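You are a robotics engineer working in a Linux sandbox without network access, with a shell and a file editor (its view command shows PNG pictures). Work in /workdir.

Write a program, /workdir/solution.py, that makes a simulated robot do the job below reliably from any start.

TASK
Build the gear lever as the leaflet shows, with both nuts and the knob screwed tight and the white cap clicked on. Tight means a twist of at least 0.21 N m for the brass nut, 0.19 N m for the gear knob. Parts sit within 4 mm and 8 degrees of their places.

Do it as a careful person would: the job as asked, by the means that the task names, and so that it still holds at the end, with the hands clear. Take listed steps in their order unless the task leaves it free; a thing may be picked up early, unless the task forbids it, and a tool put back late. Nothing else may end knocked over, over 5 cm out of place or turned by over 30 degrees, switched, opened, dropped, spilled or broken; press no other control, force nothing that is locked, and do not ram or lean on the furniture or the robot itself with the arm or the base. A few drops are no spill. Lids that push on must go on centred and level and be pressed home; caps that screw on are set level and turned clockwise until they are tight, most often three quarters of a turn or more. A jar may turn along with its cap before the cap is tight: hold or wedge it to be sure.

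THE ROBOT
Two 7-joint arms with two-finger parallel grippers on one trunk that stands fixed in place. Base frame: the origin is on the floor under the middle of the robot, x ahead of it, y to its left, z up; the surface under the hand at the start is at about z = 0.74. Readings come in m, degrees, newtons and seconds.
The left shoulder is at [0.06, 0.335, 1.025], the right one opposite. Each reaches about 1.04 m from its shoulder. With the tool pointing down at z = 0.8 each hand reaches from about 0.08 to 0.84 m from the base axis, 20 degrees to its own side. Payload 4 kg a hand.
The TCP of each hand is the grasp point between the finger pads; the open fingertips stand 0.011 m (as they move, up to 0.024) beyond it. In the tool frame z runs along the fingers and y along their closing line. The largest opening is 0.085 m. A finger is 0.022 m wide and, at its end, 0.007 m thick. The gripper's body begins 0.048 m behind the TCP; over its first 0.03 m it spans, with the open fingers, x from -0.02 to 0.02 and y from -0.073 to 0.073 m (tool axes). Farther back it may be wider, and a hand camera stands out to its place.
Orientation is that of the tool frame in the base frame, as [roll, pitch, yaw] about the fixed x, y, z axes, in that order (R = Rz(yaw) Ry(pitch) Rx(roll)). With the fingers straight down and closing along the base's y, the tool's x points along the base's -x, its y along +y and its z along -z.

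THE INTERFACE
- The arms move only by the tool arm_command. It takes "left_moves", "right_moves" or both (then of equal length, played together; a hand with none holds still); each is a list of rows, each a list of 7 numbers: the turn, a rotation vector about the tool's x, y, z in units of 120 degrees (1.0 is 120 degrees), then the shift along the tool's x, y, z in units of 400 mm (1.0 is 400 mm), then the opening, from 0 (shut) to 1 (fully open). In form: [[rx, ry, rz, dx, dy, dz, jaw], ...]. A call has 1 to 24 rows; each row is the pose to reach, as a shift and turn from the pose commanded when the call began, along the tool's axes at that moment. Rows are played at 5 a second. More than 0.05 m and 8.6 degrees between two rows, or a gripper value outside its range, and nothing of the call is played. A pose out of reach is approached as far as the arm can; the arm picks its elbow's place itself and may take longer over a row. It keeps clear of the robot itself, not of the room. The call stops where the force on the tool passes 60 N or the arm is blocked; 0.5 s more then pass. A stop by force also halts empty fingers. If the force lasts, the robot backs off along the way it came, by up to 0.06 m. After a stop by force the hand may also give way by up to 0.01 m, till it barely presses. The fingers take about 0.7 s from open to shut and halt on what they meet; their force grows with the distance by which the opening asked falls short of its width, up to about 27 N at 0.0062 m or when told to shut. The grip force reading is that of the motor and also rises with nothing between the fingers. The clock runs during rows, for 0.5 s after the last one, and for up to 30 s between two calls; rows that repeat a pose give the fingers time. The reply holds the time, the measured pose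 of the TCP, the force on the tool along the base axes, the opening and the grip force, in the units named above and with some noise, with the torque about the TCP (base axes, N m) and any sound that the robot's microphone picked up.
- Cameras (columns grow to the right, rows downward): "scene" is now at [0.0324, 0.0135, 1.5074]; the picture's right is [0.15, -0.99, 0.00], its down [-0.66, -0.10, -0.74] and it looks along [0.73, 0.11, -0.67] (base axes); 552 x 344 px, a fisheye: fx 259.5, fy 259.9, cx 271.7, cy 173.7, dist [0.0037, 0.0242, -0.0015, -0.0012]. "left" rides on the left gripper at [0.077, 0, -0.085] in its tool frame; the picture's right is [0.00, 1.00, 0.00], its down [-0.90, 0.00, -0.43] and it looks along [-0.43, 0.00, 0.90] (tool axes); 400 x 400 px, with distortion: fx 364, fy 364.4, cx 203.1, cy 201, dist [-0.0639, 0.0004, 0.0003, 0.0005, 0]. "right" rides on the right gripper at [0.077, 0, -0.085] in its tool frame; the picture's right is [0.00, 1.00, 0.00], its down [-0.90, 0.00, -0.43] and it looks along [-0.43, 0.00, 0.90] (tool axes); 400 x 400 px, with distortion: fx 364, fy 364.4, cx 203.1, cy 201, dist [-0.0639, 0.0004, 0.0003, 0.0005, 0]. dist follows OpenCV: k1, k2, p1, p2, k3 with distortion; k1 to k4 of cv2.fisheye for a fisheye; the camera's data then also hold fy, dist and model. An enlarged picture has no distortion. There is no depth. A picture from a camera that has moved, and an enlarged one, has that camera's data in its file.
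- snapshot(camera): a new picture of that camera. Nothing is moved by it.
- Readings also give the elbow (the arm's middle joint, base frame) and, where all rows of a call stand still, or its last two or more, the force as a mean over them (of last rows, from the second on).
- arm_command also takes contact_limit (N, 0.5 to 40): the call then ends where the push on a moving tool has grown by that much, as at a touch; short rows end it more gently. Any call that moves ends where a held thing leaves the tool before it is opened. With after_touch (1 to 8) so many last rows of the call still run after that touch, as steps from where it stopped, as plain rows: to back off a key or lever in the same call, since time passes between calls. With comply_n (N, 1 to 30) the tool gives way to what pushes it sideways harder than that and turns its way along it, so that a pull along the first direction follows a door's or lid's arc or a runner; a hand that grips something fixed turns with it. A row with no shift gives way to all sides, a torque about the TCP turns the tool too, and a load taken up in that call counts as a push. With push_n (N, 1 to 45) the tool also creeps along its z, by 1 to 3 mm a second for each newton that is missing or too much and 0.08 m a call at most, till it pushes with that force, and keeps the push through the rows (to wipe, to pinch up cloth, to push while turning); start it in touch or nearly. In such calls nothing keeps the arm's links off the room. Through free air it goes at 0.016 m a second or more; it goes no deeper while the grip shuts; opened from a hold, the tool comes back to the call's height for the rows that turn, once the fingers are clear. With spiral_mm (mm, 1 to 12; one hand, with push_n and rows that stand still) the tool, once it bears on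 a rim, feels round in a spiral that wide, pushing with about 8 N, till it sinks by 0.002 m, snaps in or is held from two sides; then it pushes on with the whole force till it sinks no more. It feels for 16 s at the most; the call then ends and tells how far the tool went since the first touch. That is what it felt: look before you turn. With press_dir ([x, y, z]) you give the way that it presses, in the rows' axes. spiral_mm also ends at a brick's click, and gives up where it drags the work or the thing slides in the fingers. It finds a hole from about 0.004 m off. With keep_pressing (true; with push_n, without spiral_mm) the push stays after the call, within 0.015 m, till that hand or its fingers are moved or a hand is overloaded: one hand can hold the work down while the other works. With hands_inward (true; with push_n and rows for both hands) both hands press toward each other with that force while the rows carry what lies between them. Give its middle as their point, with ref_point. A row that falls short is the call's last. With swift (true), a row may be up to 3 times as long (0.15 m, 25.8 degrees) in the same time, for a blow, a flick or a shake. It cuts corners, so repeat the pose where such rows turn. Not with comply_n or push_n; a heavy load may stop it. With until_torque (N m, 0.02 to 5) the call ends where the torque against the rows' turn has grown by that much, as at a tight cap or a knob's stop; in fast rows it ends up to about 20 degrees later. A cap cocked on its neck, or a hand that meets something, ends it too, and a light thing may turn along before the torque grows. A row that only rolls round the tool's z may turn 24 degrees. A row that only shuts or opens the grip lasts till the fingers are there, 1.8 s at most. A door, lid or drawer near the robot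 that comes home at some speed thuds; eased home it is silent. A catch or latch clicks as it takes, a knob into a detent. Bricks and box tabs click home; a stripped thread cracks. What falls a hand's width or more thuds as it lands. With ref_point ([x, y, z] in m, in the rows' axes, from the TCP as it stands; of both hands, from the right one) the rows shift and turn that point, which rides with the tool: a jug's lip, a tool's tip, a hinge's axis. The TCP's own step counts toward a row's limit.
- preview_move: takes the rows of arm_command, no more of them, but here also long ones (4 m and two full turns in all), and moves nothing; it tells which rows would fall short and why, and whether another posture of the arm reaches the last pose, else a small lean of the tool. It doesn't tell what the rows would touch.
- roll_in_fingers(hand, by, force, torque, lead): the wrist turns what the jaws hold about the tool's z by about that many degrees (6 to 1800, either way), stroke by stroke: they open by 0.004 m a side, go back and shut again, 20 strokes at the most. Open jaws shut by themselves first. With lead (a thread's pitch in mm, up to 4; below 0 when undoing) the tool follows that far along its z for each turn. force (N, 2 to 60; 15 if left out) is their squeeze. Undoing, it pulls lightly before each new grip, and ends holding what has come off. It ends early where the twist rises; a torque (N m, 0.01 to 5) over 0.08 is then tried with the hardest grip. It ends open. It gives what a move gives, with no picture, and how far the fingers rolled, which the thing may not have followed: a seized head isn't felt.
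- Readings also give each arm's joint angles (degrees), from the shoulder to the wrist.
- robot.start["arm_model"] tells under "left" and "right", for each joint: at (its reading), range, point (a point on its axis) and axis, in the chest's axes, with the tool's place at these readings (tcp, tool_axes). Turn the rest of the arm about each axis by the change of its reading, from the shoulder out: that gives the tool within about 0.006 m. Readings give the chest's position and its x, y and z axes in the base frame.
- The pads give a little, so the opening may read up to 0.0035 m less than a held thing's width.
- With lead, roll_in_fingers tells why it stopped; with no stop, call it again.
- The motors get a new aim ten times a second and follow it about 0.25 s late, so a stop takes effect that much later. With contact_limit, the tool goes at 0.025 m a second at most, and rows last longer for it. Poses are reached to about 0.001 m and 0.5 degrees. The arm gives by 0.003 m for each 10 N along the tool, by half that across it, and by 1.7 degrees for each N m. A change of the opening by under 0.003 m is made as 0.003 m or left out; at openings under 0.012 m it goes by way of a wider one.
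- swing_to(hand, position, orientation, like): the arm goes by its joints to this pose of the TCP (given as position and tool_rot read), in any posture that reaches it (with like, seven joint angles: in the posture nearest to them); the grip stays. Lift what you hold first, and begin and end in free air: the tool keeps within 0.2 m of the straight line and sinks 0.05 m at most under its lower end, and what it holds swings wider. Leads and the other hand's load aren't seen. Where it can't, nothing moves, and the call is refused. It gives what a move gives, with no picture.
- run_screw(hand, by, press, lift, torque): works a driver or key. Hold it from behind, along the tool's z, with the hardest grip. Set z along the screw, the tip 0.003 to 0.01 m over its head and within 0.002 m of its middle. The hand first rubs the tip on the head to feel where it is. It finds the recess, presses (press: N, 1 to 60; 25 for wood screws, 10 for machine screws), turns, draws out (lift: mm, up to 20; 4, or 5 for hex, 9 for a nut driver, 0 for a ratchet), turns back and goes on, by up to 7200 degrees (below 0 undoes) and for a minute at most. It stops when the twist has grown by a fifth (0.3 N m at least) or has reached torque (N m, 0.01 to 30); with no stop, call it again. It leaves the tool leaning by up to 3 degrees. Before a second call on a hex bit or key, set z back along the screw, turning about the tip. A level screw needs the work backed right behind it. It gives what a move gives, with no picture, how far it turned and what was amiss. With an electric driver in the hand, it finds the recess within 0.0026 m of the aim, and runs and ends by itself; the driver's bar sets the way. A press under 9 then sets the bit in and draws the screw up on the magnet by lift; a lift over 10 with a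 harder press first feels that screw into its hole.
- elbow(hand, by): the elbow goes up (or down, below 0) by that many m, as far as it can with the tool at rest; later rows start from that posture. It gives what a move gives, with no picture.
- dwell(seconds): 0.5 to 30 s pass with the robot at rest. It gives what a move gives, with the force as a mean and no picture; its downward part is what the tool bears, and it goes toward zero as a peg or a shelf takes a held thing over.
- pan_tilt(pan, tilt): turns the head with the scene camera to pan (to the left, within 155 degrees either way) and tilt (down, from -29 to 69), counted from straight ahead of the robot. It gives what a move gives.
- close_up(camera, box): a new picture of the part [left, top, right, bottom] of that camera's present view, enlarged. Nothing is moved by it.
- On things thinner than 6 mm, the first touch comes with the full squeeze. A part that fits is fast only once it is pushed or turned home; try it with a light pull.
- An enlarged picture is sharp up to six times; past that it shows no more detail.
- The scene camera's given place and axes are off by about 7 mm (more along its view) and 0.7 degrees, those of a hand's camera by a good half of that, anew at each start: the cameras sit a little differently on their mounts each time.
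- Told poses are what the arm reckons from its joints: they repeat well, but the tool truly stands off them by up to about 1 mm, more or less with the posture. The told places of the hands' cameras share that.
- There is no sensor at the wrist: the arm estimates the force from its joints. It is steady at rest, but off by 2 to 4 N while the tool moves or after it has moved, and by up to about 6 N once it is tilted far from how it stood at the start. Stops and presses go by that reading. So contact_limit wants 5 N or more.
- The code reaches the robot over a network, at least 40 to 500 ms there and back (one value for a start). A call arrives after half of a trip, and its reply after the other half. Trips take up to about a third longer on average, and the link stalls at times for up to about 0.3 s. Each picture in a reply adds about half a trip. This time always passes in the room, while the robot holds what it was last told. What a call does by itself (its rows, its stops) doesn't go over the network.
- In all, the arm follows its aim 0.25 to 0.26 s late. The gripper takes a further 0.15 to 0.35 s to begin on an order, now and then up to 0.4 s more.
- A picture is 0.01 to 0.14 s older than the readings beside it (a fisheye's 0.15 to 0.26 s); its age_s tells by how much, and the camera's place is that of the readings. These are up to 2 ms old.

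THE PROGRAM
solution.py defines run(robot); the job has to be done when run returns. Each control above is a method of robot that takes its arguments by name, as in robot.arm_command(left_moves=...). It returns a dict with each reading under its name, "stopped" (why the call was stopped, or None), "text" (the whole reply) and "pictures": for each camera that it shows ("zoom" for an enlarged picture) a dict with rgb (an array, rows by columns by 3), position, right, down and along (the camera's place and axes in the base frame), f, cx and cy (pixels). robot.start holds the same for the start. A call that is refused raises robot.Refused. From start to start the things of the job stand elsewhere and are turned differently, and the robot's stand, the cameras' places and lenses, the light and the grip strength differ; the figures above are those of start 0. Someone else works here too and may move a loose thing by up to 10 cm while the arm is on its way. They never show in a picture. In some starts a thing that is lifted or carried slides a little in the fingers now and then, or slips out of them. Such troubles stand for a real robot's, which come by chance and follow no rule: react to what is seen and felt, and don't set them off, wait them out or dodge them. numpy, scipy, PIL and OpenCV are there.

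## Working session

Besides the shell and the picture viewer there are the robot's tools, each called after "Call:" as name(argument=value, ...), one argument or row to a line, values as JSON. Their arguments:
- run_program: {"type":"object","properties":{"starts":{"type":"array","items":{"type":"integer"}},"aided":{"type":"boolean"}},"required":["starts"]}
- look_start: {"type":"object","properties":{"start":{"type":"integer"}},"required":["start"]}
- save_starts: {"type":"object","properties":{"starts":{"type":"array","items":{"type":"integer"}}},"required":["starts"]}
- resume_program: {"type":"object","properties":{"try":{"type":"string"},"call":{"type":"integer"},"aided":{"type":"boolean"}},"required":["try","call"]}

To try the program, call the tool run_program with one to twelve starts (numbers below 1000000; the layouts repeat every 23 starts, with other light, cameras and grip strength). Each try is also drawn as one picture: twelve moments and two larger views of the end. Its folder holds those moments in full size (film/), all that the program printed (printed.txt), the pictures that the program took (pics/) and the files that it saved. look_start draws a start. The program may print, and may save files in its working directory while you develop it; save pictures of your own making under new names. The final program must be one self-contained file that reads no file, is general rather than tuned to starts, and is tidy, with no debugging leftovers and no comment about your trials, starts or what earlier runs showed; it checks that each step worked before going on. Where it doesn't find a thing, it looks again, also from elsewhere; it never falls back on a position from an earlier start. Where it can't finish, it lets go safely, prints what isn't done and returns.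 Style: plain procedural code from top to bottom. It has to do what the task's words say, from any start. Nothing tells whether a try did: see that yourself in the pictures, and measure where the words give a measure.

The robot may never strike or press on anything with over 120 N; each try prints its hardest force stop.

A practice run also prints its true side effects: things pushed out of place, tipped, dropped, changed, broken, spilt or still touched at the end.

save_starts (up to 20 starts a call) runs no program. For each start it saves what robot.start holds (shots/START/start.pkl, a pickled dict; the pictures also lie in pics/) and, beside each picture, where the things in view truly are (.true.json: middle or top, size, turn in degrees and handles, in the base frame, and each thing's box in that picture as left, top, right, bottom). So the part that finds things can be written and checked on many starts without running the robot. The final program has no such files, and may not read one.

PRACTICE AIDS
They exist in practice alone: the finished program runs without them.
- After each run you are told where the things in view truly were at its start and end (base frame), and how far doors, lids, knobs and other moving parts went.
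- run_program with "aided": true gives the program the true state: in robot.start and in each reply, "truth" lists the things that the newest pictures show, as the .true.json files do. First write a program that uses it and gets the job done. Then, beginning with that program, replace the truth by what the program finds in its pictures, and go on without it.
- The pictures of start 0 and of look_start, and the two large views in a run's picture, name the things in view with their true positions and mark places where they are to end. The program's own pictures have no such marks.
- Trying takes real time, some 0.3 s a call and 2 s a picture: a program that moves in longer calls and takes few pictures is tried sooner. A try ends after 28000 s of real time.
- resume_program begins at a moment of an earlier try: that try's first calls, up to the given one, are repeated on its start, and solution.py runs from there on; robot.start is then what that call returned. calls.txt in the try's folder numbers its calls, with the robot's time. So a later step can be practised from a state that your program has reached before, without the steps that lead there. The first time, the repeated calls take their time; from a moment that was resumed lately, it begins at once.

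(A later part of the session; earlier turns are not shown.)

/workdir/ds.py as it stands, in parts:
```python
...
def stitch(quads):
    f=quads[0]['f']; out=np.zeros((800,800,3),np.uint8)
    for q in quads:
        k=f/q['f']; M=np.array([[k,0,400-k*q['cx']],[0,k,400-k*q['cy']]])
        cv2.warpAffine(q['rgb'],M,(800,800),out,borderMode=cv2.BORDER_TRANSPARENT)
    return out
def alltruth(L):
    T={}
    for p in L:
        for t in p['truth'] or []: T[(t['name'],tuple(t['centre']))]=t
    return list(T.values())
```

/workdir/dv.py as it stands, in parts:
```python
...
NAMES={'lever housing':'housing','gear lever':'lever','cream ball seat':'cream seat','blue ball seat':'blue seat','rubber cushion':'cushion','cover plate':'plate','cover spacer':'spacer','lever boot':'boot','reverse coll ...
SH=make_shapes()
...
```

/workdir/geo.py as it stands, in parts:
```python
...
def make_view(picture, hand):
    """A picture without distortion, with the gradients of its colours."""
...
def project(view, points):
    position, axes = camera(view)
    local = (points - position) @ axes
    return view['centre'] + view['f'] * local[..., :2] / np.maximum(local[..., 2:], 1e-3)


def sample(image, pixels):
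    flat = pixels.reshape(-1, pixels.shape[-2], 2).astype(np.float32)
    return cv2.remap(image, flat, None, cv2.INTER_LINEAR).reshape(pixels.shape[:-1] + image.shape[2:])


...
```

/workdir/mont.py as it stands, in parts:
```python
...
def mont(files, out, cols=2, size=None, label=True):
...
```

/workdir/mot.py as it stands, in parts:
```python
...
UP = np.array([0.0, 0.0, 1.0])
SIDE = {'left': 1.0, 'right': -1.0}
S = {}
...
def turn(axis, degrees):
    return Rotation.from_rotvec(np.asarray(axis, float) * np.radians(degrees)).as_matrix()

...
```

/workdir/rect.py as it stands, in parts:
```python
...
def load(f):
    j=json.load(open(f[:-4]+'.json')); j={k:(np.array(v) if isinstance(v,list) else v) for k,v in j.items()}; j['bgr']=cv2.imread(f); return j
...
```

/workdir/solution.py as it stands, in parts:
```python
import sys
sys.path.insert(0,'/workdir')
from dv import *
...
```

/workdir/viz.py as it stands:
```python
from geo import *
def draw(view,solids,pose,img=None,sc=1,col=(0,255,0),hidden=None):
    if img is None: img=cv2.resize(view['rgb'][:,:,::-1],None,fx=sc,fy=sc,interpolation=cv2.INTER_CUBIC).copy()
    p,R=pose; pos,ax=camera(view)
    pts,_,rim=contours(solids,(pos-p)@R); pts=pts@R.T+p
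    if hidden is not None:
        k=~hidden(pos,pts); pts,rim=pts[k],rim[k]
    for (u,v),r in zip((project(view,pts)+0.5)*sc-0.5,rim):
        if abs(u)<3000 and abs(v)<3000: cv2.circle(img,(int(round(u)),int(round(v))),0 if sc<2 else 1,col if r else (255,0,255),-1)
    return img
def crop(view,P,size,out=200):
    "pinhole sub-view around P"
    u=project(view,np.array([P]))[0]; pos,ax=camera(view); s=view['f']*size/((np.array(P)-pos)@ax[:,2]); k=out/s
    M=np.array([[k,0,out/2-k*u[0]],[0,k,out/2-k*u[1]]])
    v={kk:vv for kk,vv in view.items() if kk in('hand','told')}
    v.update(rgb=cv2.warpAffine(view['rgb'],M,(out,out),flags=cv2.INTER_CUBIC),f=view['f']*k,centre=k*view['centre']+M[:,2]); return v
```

Call:
resume_program(
  try="014_start5",
  call=565,
  aided=true,
)

```text
start 5: the program ran to its end; ended at 1120 s after 43 calls; force stops 0; side effects: none; picture: runs/015_start5/film.png
truly, at the start (base frame, m): lever housing middle [0.634, 0.072, 0.792], turned -24.0 degrees; gear lever middle [0.718, 0.414, 0.826], turned -93.0 degrees; cream ball seat middle [0.566, 0.267, 0.759], turned -93.0 degrees; blue ball seat middle [0.638, 0.442, 0.759], turned -75.0 degrees; rubber cushion middle [0.573, 0.417, 0.754], turned -93.0 degrees; cover plate middle [0.708, 0.297, 0.766], turned -93.0 degrees; cover spacer middle [0.601, 0.36, 0.768], turned 49.0 degrees; cover spacer middle [0.645, 0.377, 0.768], turned -77.0 degrees; lever boot middle [0.64, -0.158, 0.766], turned -134.0 degrees; reverse collar middle [0.706, -0.212, 0.758], turned -7.0 degrees; brass nut middle [0.597, -0.086, 0.757], turned 61.0 degrees; gear knob middle [0.744, -0.103, 0.77], turned 42.0 degrees; first yellow parts board middle [0.64, 0.338, 0.755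], turned -93.0 degrees; folded work t-shirt middle [0.687, -0.494, 0.769], turned -89.0 degrees; folded work t-shirt middle [0.704, -0.489, 0.749], turned -91.0 degrees
truly, at the end (base frame, m): lever housing middle [0.634, 0.072, 0.792], turned -26.0 degrees; cover plate middle [0.635, 0.073, 0.83], turned -26.0 degrees; cover spacer middle [0.586, 0.096, 0.803], turned -37.0 degrees; lever boot middle [0.635, 0.072, 0.844], turned -160.0 degrees; brass nut middle [0.586, 0.096, 0.835], turned -33.0 degrees; gear knob middle [0.634, 0.072, 0.915], turned 133.0 degrees; first yellow parts board middle [0.64, 0.338, 0.755], turned -93.0 degrees; folded work t-shirt middle [0.687, -0.494, 0.769], turned -89.0 degrees; folded work t-shirt middle [0.704, -0.489, 0.749], turned -91.0 degrees; second yellow parts board middle [0.652, -0.194, 0.751], turned -94.0 degrees
[ 0.76407874 -0.24753989  0.74867229] [ 0.61040224 -0.02110558  0.79181037] 0.461134610638148
(None, inf)
[0.7629, -0.2684, 0.8519] [179.4, 4.3, -48.2] F[-0.4, -0.8, -0.2] w0.0000 g25.8 
[{'name': 'gate cap', 'centre': [0.769, -0.248, 0.753], 'size': [0.03, 0.03, 0.011], 'yaw': -82.0, 'tilt': 36, 'foot_top_z': [0.738, 0.768]}]
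cap grip [0.6031, -0.1084, 0.9538] [179.6, -0.4, 0.1] F[1.2, 1.3, 0.7] w0.0000 g28.5 
 inhand [0. 0. 0.] [0. 0. 0.] 0.0
 above [0.5397, 0.2644, 1.1615] [-179.8, 0.1, -24.4] F[0.0, 0.3, -0.6] w0.0000 g28.7 
 down -2.2 [0.5394, 0.2655, 1.1447] [-179.8, 0.2, -23.9] F[-0.6, 0.0, 0.3] w0.0000 g27.9 
5 -9.6 [-0.3, 1.8, 1.0] []  ['stopped', 'text', 'time_s', 'chest position', 'chest axes', 'head pan, tilt', 'truth', 'pictures']
10 -25.9 [0.3, 1.7, 2.1] []  ['stopped', 'text', 'time_s', 'chest position', 'chest axes', 'head pan, tilt', 'truth', 'pictures']
15 -42.5 [-0.6, 0.8, 2.1] []  ['stopped', 'text', 'time_s', 'chest position', 'chest axes', 'head pan, tilt', 'truth', 'pictures']
20 -68.3 [1.0, -0.6, 1.1] []  ['stopped', 'text', 'time_s', 'chest position', 'chest axes', 'head pan, tilt', 'truth', 'pictures']
25 -98.5 [0.4, -0.9, 0.0] []  ['stopped', 'text', 'time_s', 'chest position', 'chest axes', 'head pan, tilt', 'truth', 'pictures']
30 -128.3 [0.6, 0.0, 0.0] []  ['stopped', 'text', 'time_s', 'chest position', 'chest axes', 'head pan, tilt', 'truth', 'pictures']
 truth []
```

```bash
cd /workdir
for d in 007 009 012 013 014 015; do echo $d $(stat -c %y runs/${d}_start5/solution.py | cut -c12-19) $(stat -c %y runs/${d}_start5/film.png | cut -c12-19); done
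cat > /tmp/b.py <<'E'
import sys; sys.path.insert(0,'/workdir')
from dv import *; from ds import *; from mont import mont
S['mount']={h:np.zeros(6) for h in SIDE}
D={}
for s in range(12):
    L=log(s); T=alltruth(L); q=[p for p in L if p['tag']=='quad']; V=[]
    for i in range(0,len(q),4):
        v=make_view(q[i],q[i]['hand']); v['rgb']=stitch(q[i:i+4]); v['centre']=np.array([400.,400.]); V.append(v)
    C=[make_view(p,p['hand']) for p in L if p['tag']=='housing']
    D[s]=dict(T=T,V=V,C=C)
pickle.dump(D,open('/workdir/survey.pkl','wb'))
names=list(NAMES)[1:]
rows=[]
for n in names:
    if n in('gear lever','cover plate'): continue
    for k in range(2 if n in('brass nut','cover spacer') else 1):
        row=[]
        for s in range(12):
            ts=[t for t in D[s]['T'] if t['name']==n]
            if k>=len(ts): row.append(np.zeros((110,110,3),np.uint8)); continue
            c=np.array(ts[k]['centre']); v=min(D[s]['V'],key=lambda v:abs(v['told'][0][1]-c[1]))
            im=crop(v,c,0.075,110)['rgb'][:,:,::-1].copy(); cv2.putText(im,str(ts[k]['tilt']),(2,10),0,0.4,(255,255,255),1); row.append(im)
        rows.append(np.hstack(row))
cv2.imwrite('/tmp/m.png',np.vstack(rows))
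print({t['name']:t['size'] for s in D for t in D[s]['T']})
E
python3 /tmp/b.py
```

```text
007 00:39:03 00:00:00
009 00:48:07 00:00:00
012 01:01:30 00:00:00
013 01:14:24 00:00:00
014 01:51:28 00:00:00
015 02:10:26 00:00:00Traceback (most recent call last):
  File "/tmp/b.py", line 25, in <module>
    print({t['name']:t['size'] for s in D for t in D[s]['T']})
                     ~^^^^^^^^
KeyError: 'size'
```

View /tmp/m.png

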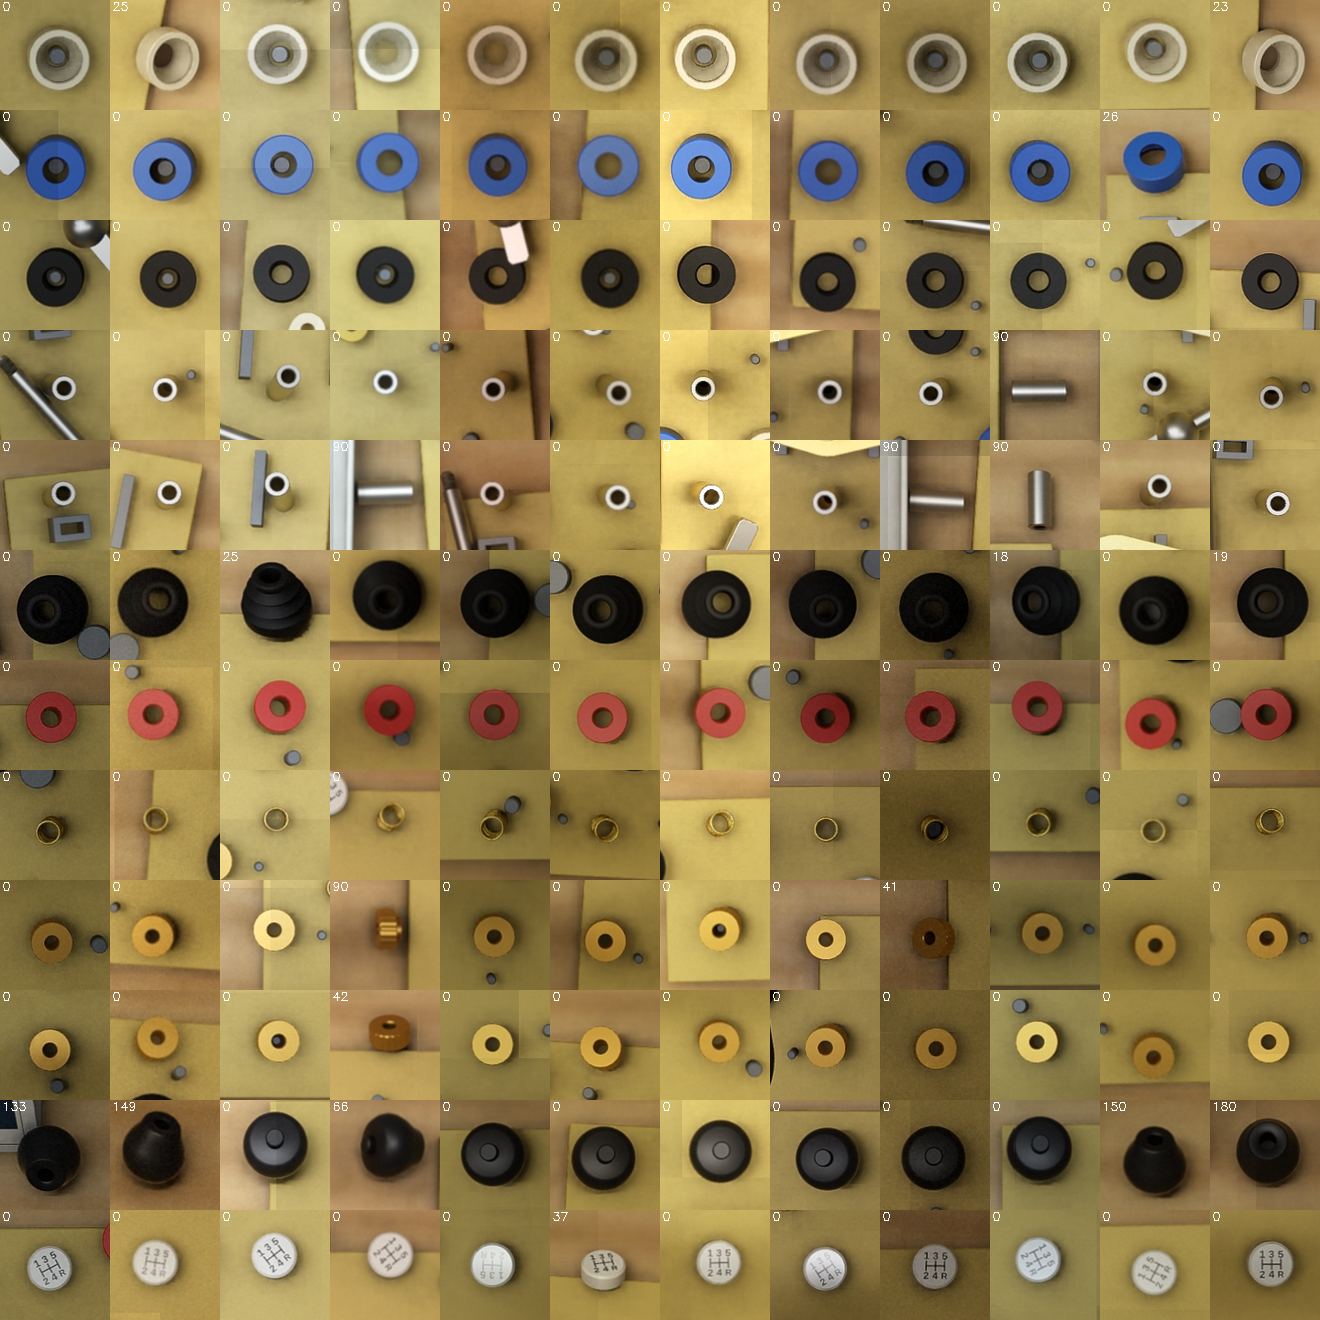

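```bash
cd /workdir && cat > /tmp/b.py <<'E'
import sys; sys.path.insert(0,'/workdir')
from dv import *; from mont import mont
S['mount']={h:np.zeros(6) for h in SIDE}
D=pickle.load(open('survey.pkl','rb'))
for s in D:
    print(s,[(t['name'][:12],t['centre'][:2],t.get('yaw'))+((t.get('size'),t.get('tilt'),t.get('foot_top_z')) if s==0 else ()) for t in D[s]['T'] if t['name'] not in NAMES])
def ortho(v,c,yaw,z,size,n):
    g=(np.arange(n)-n/2+0.5)*size/n; X,Y=np.meshgrid(g,-g); R=turn(UP,yaw)
    P=np.array([c[0],c[1],z])+X[...,None]*R[:,0]+Y[...,None]*R[:,1]
    return sample(v['rgb'],project(v,P))[:,:,::-1].copy()
ims=[]
for n in ('first yellow parts board','second yellow parts board'):
    acc=[]
    for s in D:
        ts=[t for t in D[s]['T'] if t['name']==n]
        if not ts: continue
        t=ts[0]; v=min(D[s]['V'],key=lambda v:abs(v['told'][0][1]-t['centre'][1])); acc.append(ortho(v,t['centre'],t['yaw'],0.76,0.26,260))
    ims+=acc[:6]
mont(ims,'/tmp/m.png',6)
E
python3 /tmp/b.py
```

```text
0 [('folded work ', [0.637, -0.544], -89.0, [0.286, 0.372, 0.02], 0, [0.76, 0.779]), ('folded work ', [0.654, -0.539], -91.0, [0.286, 0.372, 0.02], 0, [0.736, 0.762]), ('gear lever l', [0.884, 0.018], -90.0, [0.42, 0.193, 0.265], 0, [0.74, 1.005]), ('first yellow', [0.604, 0.271], -84.0, [0.24, 0.23, 0.03], 0, [0.74, 0.77]), ('second yello', [0.608, -0.255], -90.0, [0.24, 0.23, 0.022], 0, [0.74, 0.762]), ('blue work t-', [0.654, 0.607], None, None, None, None), ('wash basket', [0.648, 0.6], -90.0, [0.31, 0.39, 0.04], 0, [0.74, 0.78])]
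1 [('blue work t-', [0.704, 0.457], None), ('wash basket', [0.698, 0.45], -90.0), ('second yello', [0.662, -0.388], -94.0), ('first yellow', [0.645, 0.133], -101.0), ('gear lever l', [0.925, -0.154], -91.0)]
2 [('blue work t-', [0.754, 0.507], None), ('wash basket', [0.748, 0.5], -90.0), ('first yellow', [0.738, 0.194], -94.0), ('second yello', [0.708, -0.355], -90.0), ('gear lever l', [0.976, -0.086], -90.0)]
3 [('folded work ', [0.687, -0.544], -89.0), ('folded work ', [0.704, -0.539], -91.0), ('first yellow', [0.672, 0.283], -85.0), ('gear lever l', [0.932, 0.0], -90.0), ('blue work t-', [0.704, 0.607], None), ('second yello', [0.658, -0.255], -90.0), ('wash basket', [0.698, 0.6], -90.0)]
4 [('blue work t-', [0.654, 0.557], None), ('first yellow', [0.613, 0.235], -85.0), ('folded work ', [0.637, -0.594], -89.0), ('gear lever l', [0.887, -0.02], -89.0), ('second yello', [0.608, -0.305], -90.0), ('wash basket', [0.648, 0.55], -90.0)]
5 [('folded work ', [0.687, -0.494], -89.0), ('folded work ', [0.704, -0.489], -91.0), ('first yellow', [0.64, 0.338], -93.0), ('blue work t-', [0.704, 0.657], None), ('second yello', [0.652, -0.194], -94.0), ('gear lever l', [0.928, -0.036], -88.0), ('wash basket', [0.698, 0.65], -90.0)]
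6 [('folded work ', [0.637, -0.544], -89.0), ('folded work ', [0.654, -0.539], -91.0), ('first yellow', [0.613, 0.282], -90.0), ('gear lever l', [0.861, -0.03], -90.0), ('blue work t-', [0.654, 0.607], None), ('second yello', [0.614, -0.252], -89.0), ('wash basket', [0.648, 0.6], -90.0)]
7 [('blue work t-', [0.654, 0.458], None), ('second yello', [0.608, -0.405], -90.0), ('first yellow', [0.606, 0.134], -92.0), ('gear lever l', [0.878, -0.004], -93.0), ('wash basket', [0.648, 0.451], -90.0), ('folded work ', [0.637, -0.694], -89.0)]
8 [('folded work ', [0.687, -0.544], -89.0), ('first yellow', [0.648, 0.277], -94.0), ('gear lever l', [0.94, 0.021], -90.0), ('second yello', [0.658, -0.255], -90.0), ('blue work t-', [0.704, 0.607], None), ('folded work ', [0.704, -0.539], -91.0), ('wash basket', [0.698, 0.6], -90.0)]
9 [('blue work t-', [0.704, 0.507], None), ('wash basket', [0.698, 0.5], -90.0), ('first yellow', [0.658, 0.195], -90.0), ('second yello', [0.658, -0.355], -90.0), ('gear lever l', [0.938, -0.165], -91.0)]
10 [('blue work t-', [0.654, 0.557], None), ('folded work ', [0.637, -0.594], -89.0), ('first yellow', [0.606, 0.24], -90.0), ('gear lever l', [0.873, 0.075], -92.0), ('second yello', [0.616, -0.273], -89.0), ('folded work ', [0.654, -0.589], -91.0), ('wash basket', [0.648, 0.55], -90.0)]
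11 [('folded work ', [0.637, -0.544], -89.0), ('blue work t-', [0.654, 0.607], None), ('first yellow', [0.593, 0.305], -93.0), ('folded work ', [0.654, -0.539], -91.0), ('second yello', [0.608, -0.255], -90.0), ('gear lever l', [0.876, 0.012], -90.0)]
```

View /tmp/m.png

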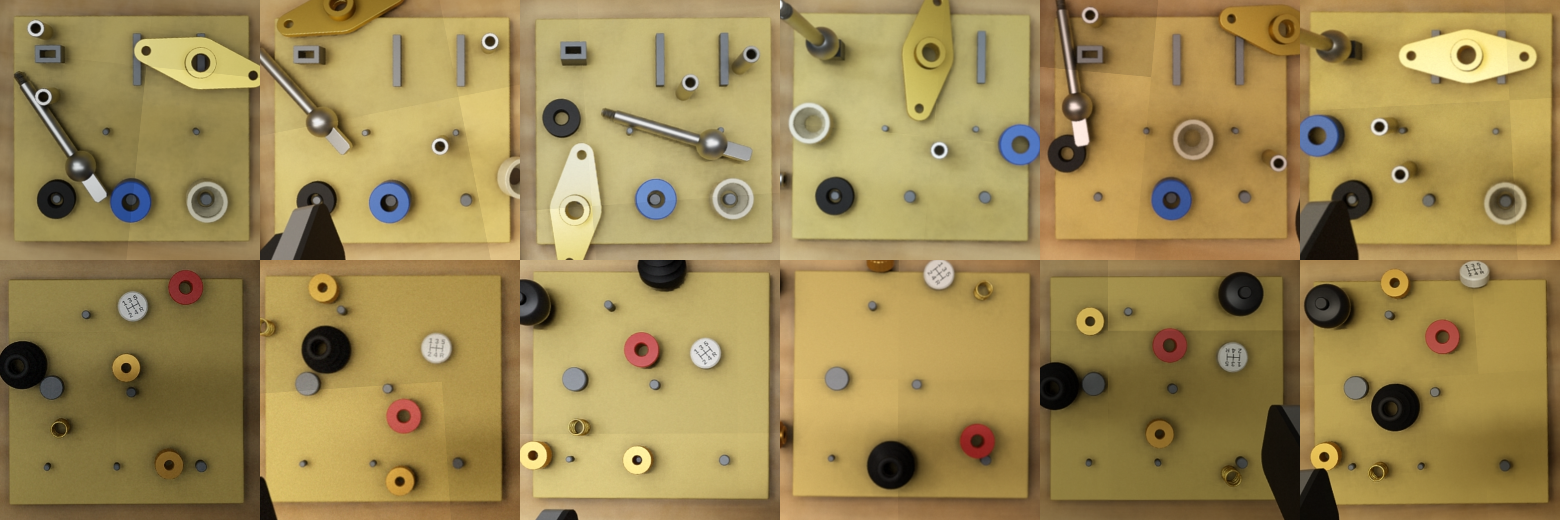

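```bash
cd /workdir && cat > /tmp/b.py <<'E'
import sys; sys.path.insert(0,'/workdir')
from dv import *; from mont import mont
D=pickle.load(open('survey.pkl','rb'))
for s in D:
    S['mount']={h:np.zeros(6) for h in SIDE}; t=[t for t in D[s]['T'] if t['name']=='lever housing'][0]; out=[]
    for h in SIDE:
        V=[v for v in D[s]['C'] if v['hand']==h]
        pose,sc=fit(SH['housing'],(np.array([*t['centre'][:2],0.74]),turn(UP,t['yaw'])),V,(10,10,0.02,0.01,0.01,5),reaches=(4,3,3,2,2,1.5,1,1,.6,.6,.4,.3,.3),mount=h)
        out+=[((pose[0]-t['centre'])[:2]*1000).round(1),round(sc,2),(S['mount'][h]*1000).round(0)]
    D[s]['mount']=S['mount']; print(s,*out)
    for v in D[s]['C']: v.pop('slopes',None)
pickle.dump(D,open('survey.pkl','wb'))
def ortho(v,c,yaw,z,size,n):
    g=(np.arange(n)-n/2+0.5)*size/n; X,Y=np.meshgrid(g,-g); R=turn(UP,yaw)
    P=np.array([c[0],c[1],z])+X[...,None]*R[:,0]+Y[...,None]*R[:,1]
    return sample(v['rgb'],project(v,P))[:,:,::-1].copy()
ims=[]
for n in ('first yellow parts board','second yellow parts board'):
    acc=[]
    for s in D:
        S['mount']=D[s]['mount']
        t=[t for t in D[s]['T'] if t['name']==n][0]; v=min(D[s]['V'],key=lambda v:abs(v['told'][0][1]-t['centre'][1])); o=ortho(v,t['centre'],t['yaw'],0.76,0.26,780).astype(float)
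        acc.append(o/np.median(o[200:600,200:600].reshape(-1,3),0)*[70,150,165])
    im=np.clip(np.median(acc,0),0,255).astype(np.uint8)
    for k in range(-120,121,20):
        cv2.putText(im,str(k),(390+3*k-12,12),0,0.4,(0,0,0),1); cv2.putText(im,str(k),(0,390-3*k+4),0,0.4,(0,0,0),1)
    g=np.median(acc,0); m=(g[...,0]/g[...,2]>0.7).astype(np.uint8); m[:50]=m[-50:]=0; m[:,:40]=m[:,-40:]=0
    n_,lab,stt,cen=cv2.connectedComponentsWithStats(m)
    print([(((cen[i]-389.5)*[1,-1]/3).round(1).tolist(),(stt[i,2:4]/3).round(1).tolist()) for i in range(1,n_) if stt[i,4]>60])
    ims.append(im)
mont(ims,'/tmp/m.png',2)
E
python3 /tmp/b.py
```

```text
0 [0.9 0.9] 0.67 [-1. -0.  2. -0. -2.  1.] [0.4 0.1] 0.68 [ 3. -1.  1.  4.  1.  4.]
1 [-1.1  1.4] 0.62 [-2.  4.  2.  8.  1. -1.] [1.7 0.2] 0.55 [ 7. -1.  4. -4.  1.  7.]
2 [ 0.1 -0.4] 0.67 [-2.  1.  3.  1. -1. -5.] [-0.3  0.7] 0.66 [  1.   1.   4. -10.  -4.  -6.]
3 [ 2.6 -0.2] 0.54 [ 1.  0.  4.  0. -3. -3.] [ 0.1 -0.3] 0.63 [-2.  5.  2. -1.  1. -4.]
4 [-1.  0.] 0.66 [ 0.  1. -4. -2. -1.  6.] [1.1 0. ] 0.67 [ 2.  2. -2.  7.  0.  3.]
5 [ 0.4 -0.1] 0.63 [-1.  1. 15. -3. -2. -1.] [-0.6 -0.9] 0.68 [ 2.  1. -2.  7.  0. 10.]
6 [ 0.5 -1.2] 0.71 [5. 2. 8. 0. 8. 2.] [ 0.4 -0.1] 0.65 [-1.  1. -7. -4. -7.  3.]
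7 [ 2. -1.] 0.64 [-2. -2.  2.  5.  3. -2.] [ 0.6 -0.5] 0.68 [ -3.  -4. -10.  -4.   8.  -2.]
8 [-0.4 -1.1] 0.66 [-2. -4. -1. -0.  6.  1.] [-0.6  0.9] 0.65 [ 4. -3.  1. -3. -9. 10.]
9 [1.2 0.4] 0.68 [ 3. -3. -0.  5.  1. -3.] [-1.3  0.9] 0.64 [ 1.  3.  2. -2.  6. -3.]
10 [-1.1 -0.5] 0.65 [ 1.  1. -1. -5.  0.  3.] [-0.8  1.1] 0.61 [-2. -3. -0.  1.  3. -4.]
11 [-0.4 -0.7] 0.68 [-2. -5. -1. -2. -3.  9.] [0.8 0.3] 0.69 [ 2.  1.  4.  2. -9.  3.]
[([6.4, 68.5], [7.3, 49.7]), ([69.8, 91.3], [6.0, 3.3]), ([-81.4, 75.5], [24.3, 15.0]), ([70.2, 70.5], [7.0, 24.0]), ([70.5, 51.0], [7.3, 14.0]), ([-24.7, -2.0], [3.3, 3.7]), ([0.4, -70.9], [40.3, 41.7]), ([-74.4, -68.4], [7.7, 7.7]), ([75.2, -69.3], [10.7, 10.0])]
[([-40.4, 78.4], [7.7, 7.0]), ([-74.6, 5.4], [22.3, 22.7]), ([4.6, 0.3], [8.7, 8.0]), ([74.4, -74.5], [9.7, 9.0]), ([-79.9, -74.2], [4.7, 6.0]), ([-10.4, -73.9], [5.0, 5.3])]
```

View /tmp/m.png

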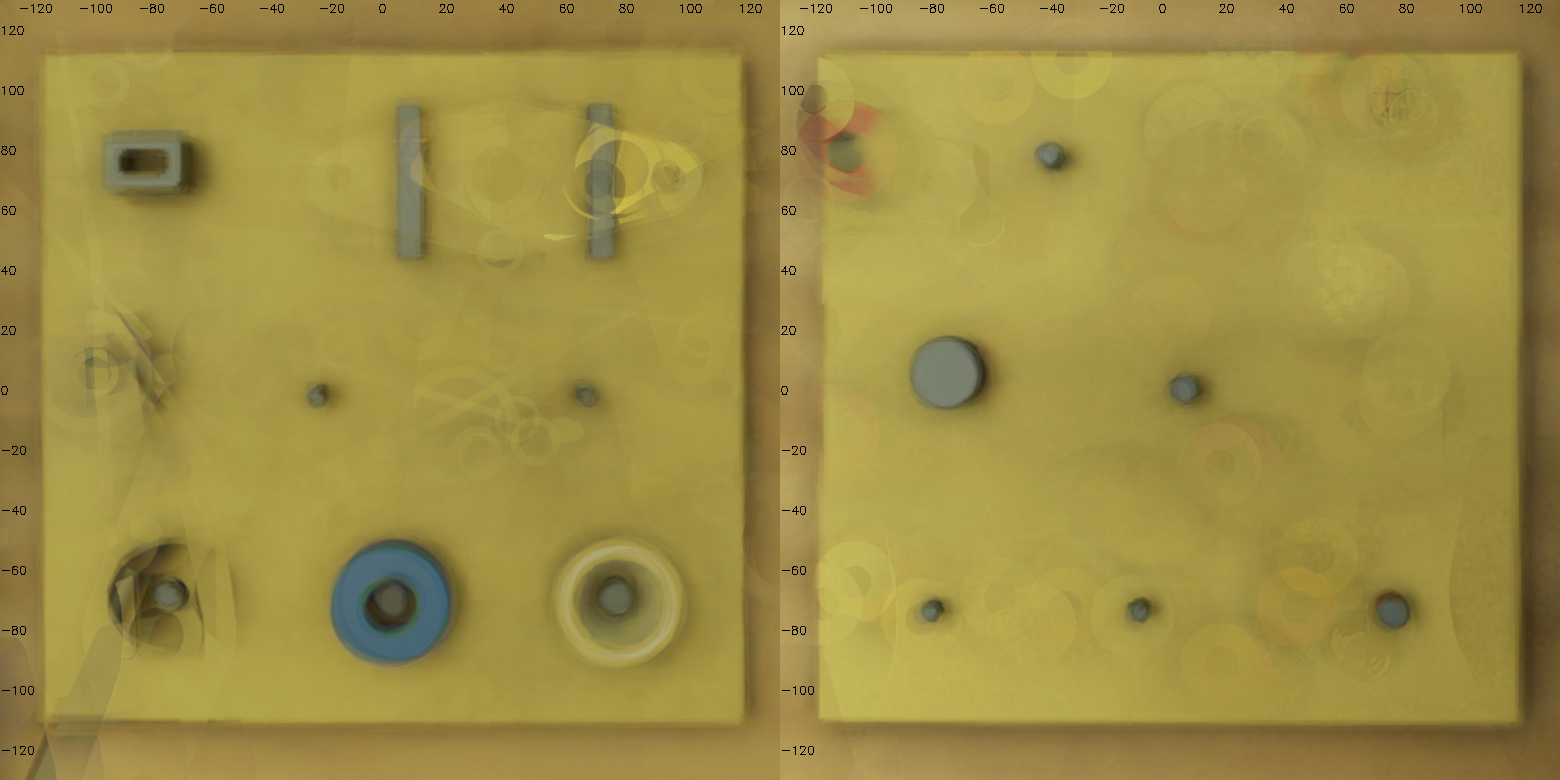

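```bash
cd /workdir && cat > /tmp/b.py <<'E'
import sys; sys.path.insert(0,'/workdir')
from dv import *; from mont import mont
D=pickle.load(open('survey.pkl','rb'))
ims=[]
for s,k in ((1,5),(1,3),(7,1),(3,0),(0,2),(6,3)):
    S['mount']=D[s]['mount']; v=D[s]['V'][k]; im=v['rgb'][:,:,::-1].copy()
    for t in D[s]['T']:
        R=turn(UP,t.get('yaw') or 0); c=np.array([*t['centre'][:2],0.74])
        if 'leaflet' in t['name']:
            pts=[(-.21,-.0965,0),(.21,-.0965,0),(.21,.052,.26),(-.21,.052,.26)]
        elif 'basket' in t['name']: pts=[(-.155,-.195,.04),(.155,-.195,.04),(.155,.195,.04),(-.155,.195,.04)]
        elif 'folded' in t['name']: pts=[(-.143,-.186,.02),(.143,-.186,.02),(.143,.186,.02),(-.143,.186,.02)]
        else: continue
        cv2.polylines(im,[project(v,np.array(pts)@R.T+c).astype(np.int32)],True,(0,255,0),1)
    ims.append(cv2.resize(im,(520,520),interpolation=cv2.INTER_AREA))
mont(ims,'/tmp/m.png',3)
E
python3 /tmp/b.py
```

```text
(no output)
```

View /tmp/m.png

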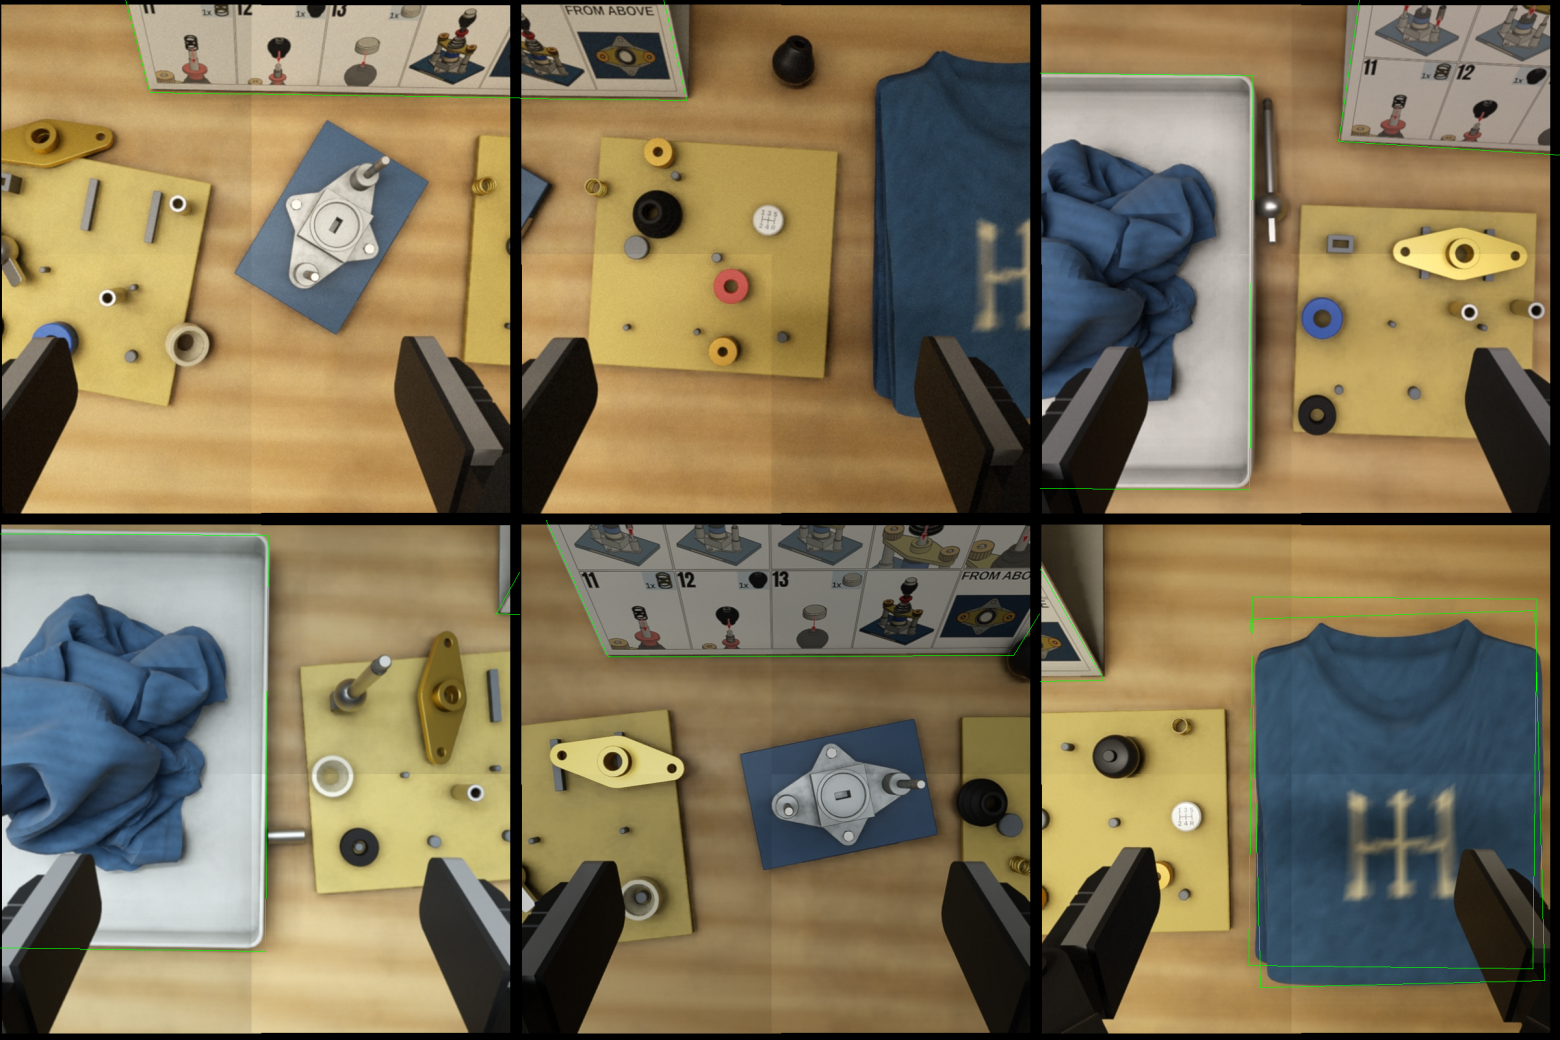

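```bash
cd /workdir && cat > /tmp/b.py <<'E'
import sys; sys.path.insert(0,'/workdir')
from dv import *; from mont import mont
D=pickle.load(open('survey.pkl','rb'))
def chroma(rgb):
    l=np.log(rgb.astype(np.float32)+12); return np.stack([l[...,0]-l[...,1],l[...,2]-l[...,1],l[...,1]],-1)
A={}
for s in D:
    S['mount']=D[s]['mount']
    for h in SIDE:
        V=[v for v in D[s]['V'] if v['hand']==h]
        wood=np.median(np.concatenate([chroma(v['rgb'][700:780,220:580]).reshape(-1,3) for v in V[1:]]),0)
        A.setdefault('wood abs',[]).append(wood)
        for t in D[s]['T']:
            n=NAMES.get(t['name'],t['name']); c=np.array(t['centre'])
            if (c[1]>0)!=(h=='left') and n!='housing': continue
            v=min(V,key=lambda v:abs(v['told'][0][1]-c[1]))
            w=wood.copy(); w[2]=np.median(chroma(v['rgb'][700:780,220:580])[...,2]) if v is not V[0] else wood[2]
            r={'cream seat':18,'blue seat':15,'cushion':13,'spacer':6,'nut':10,'boot':15,'collar':12,'spring':7.6,'knob':12,'cap':11,'plate':20,'housing':58,'lever':3}.get(n,80)/1000
            if 'basket' in n: r=0.14
            if 'leaflet' in n: c=np.array([c[0]-0.085,c[1],0.76]); r=0.008
            a=np.linspace(0,6.28,40); top=t['foot_top_z'][1] if n in SH and n not in('housing','lever','plate') and not t['tilt'] else (0.75 if n=='housing' else c[2])
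            px=project(v,np.c_[c[0]+r*np.cos(a),c[1]+r*np.sin(a),0*a+top]); px=px[((px>10)&(px<790)).all(1)]
            if len(px)<10: continue
            A.setdefault(n,[]).append(np.median(chroma(sample(v['rgb'],px[None]))[0],0)-w)
for n,a in A.items():
    a=np.array(a); print('%-26s'%n,len(a),*['%5.2f %5.2f %5.2f |'%tuple(np.percentile(a[:,k],[0,50,100])) for k in range(3)])
E
python3 /tmp/b.py
```

```text
wood abs                   24  0.13  0.20  0.29 | -0.51 -0.41 -0.29 |  4.52  5.00  5.31 |
housing                    24 -0.41 -0.38 -0.29 |  0.49  0.58  0.61 | -0.59 -0.40 -0.21 |
lever                      12 -0.18 -0.14 -0.02 | -0.18  0.32  0.37 | -0.33 -0.19  0.16 |
cream seat                 12 -0.16 -0.14 -0.07 |  0.13  0.26  0.29 | -0.05  0.21  0.31 |
blue seat                  12 -0.76 -0.54 -0.38 |  0.61  0.89  0.97 | -0.57 -0.39 -0.11 |
cushion                    12 -0.19 -0.15 -0.08 |  0.29  0.35  0.38 | -1.27 -1.14 -0.95 |
plate                      12 -0.21 -0.09  0.11 | -0.60 -0.19  0.17 | -0.58  0.30  0.58 |
spacer                     24 -0.21 -0.15 -0.08 |  0.21  0.33  0.41 | -0.57  0.15  0.47 |
gear lever leaflet         12 -0.16 -0.14 -0.07 |  0.24  0.31  0.33 | -0.78 -0.63 -0.47 |
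first yellow parts board   12 -0.09 -0.07 -0.04 | -0.11 -0.09 -0.07 | -0.04  0.03  0.13 |
blue work t-shirt          12 -0.50 -0.47 -0.37 |  0.52  0.61  0.66 | -0.75 -0.63 -0.30 |
wash basket                11 -0.20 -0.18 -0.14 |  0.28  0.35  0.39 |  0.10  0.20  0.32 |
boot                       12 -0.20 -0.17 -0.11 |  0.32  0.36  0.41 | -1.76 -1.64 -1.46 |
collar                     12  0.50  0.67  0.90 |  0.31  0.36  0.39 | -1.04 -0.58 -0.28 |
spring                     12 -0.10 -0.05 -0.01 | -0.44 -0.19 -0.07 | -0.43 -0.03  0.30 |
nut                        24 -0.07  0.03  0.20 | -0.58 -0.35 -0.08 | -0.66  0.14  0.61 |
knob                       12 -0.22 -0.16 -0.12 |  0.32  0.38  0.42 | -1.62 -0.95 -0.63 |
cap                        12 -0.22 -0.19 -0.16 |  0.32  0.38  0.42 |  0.30  0.42  0.66 |
folded work t-shirt        16 -0.60 -0.58 -0.53 |  0.65  0.69  0.72 | -0.85 -0.68 -0.59 |
second yellow parts board  12 -0.09 -0.08 -0.06 | -0.14 -0.12 -0.10 | -0.03  0.16  0.26 |
```

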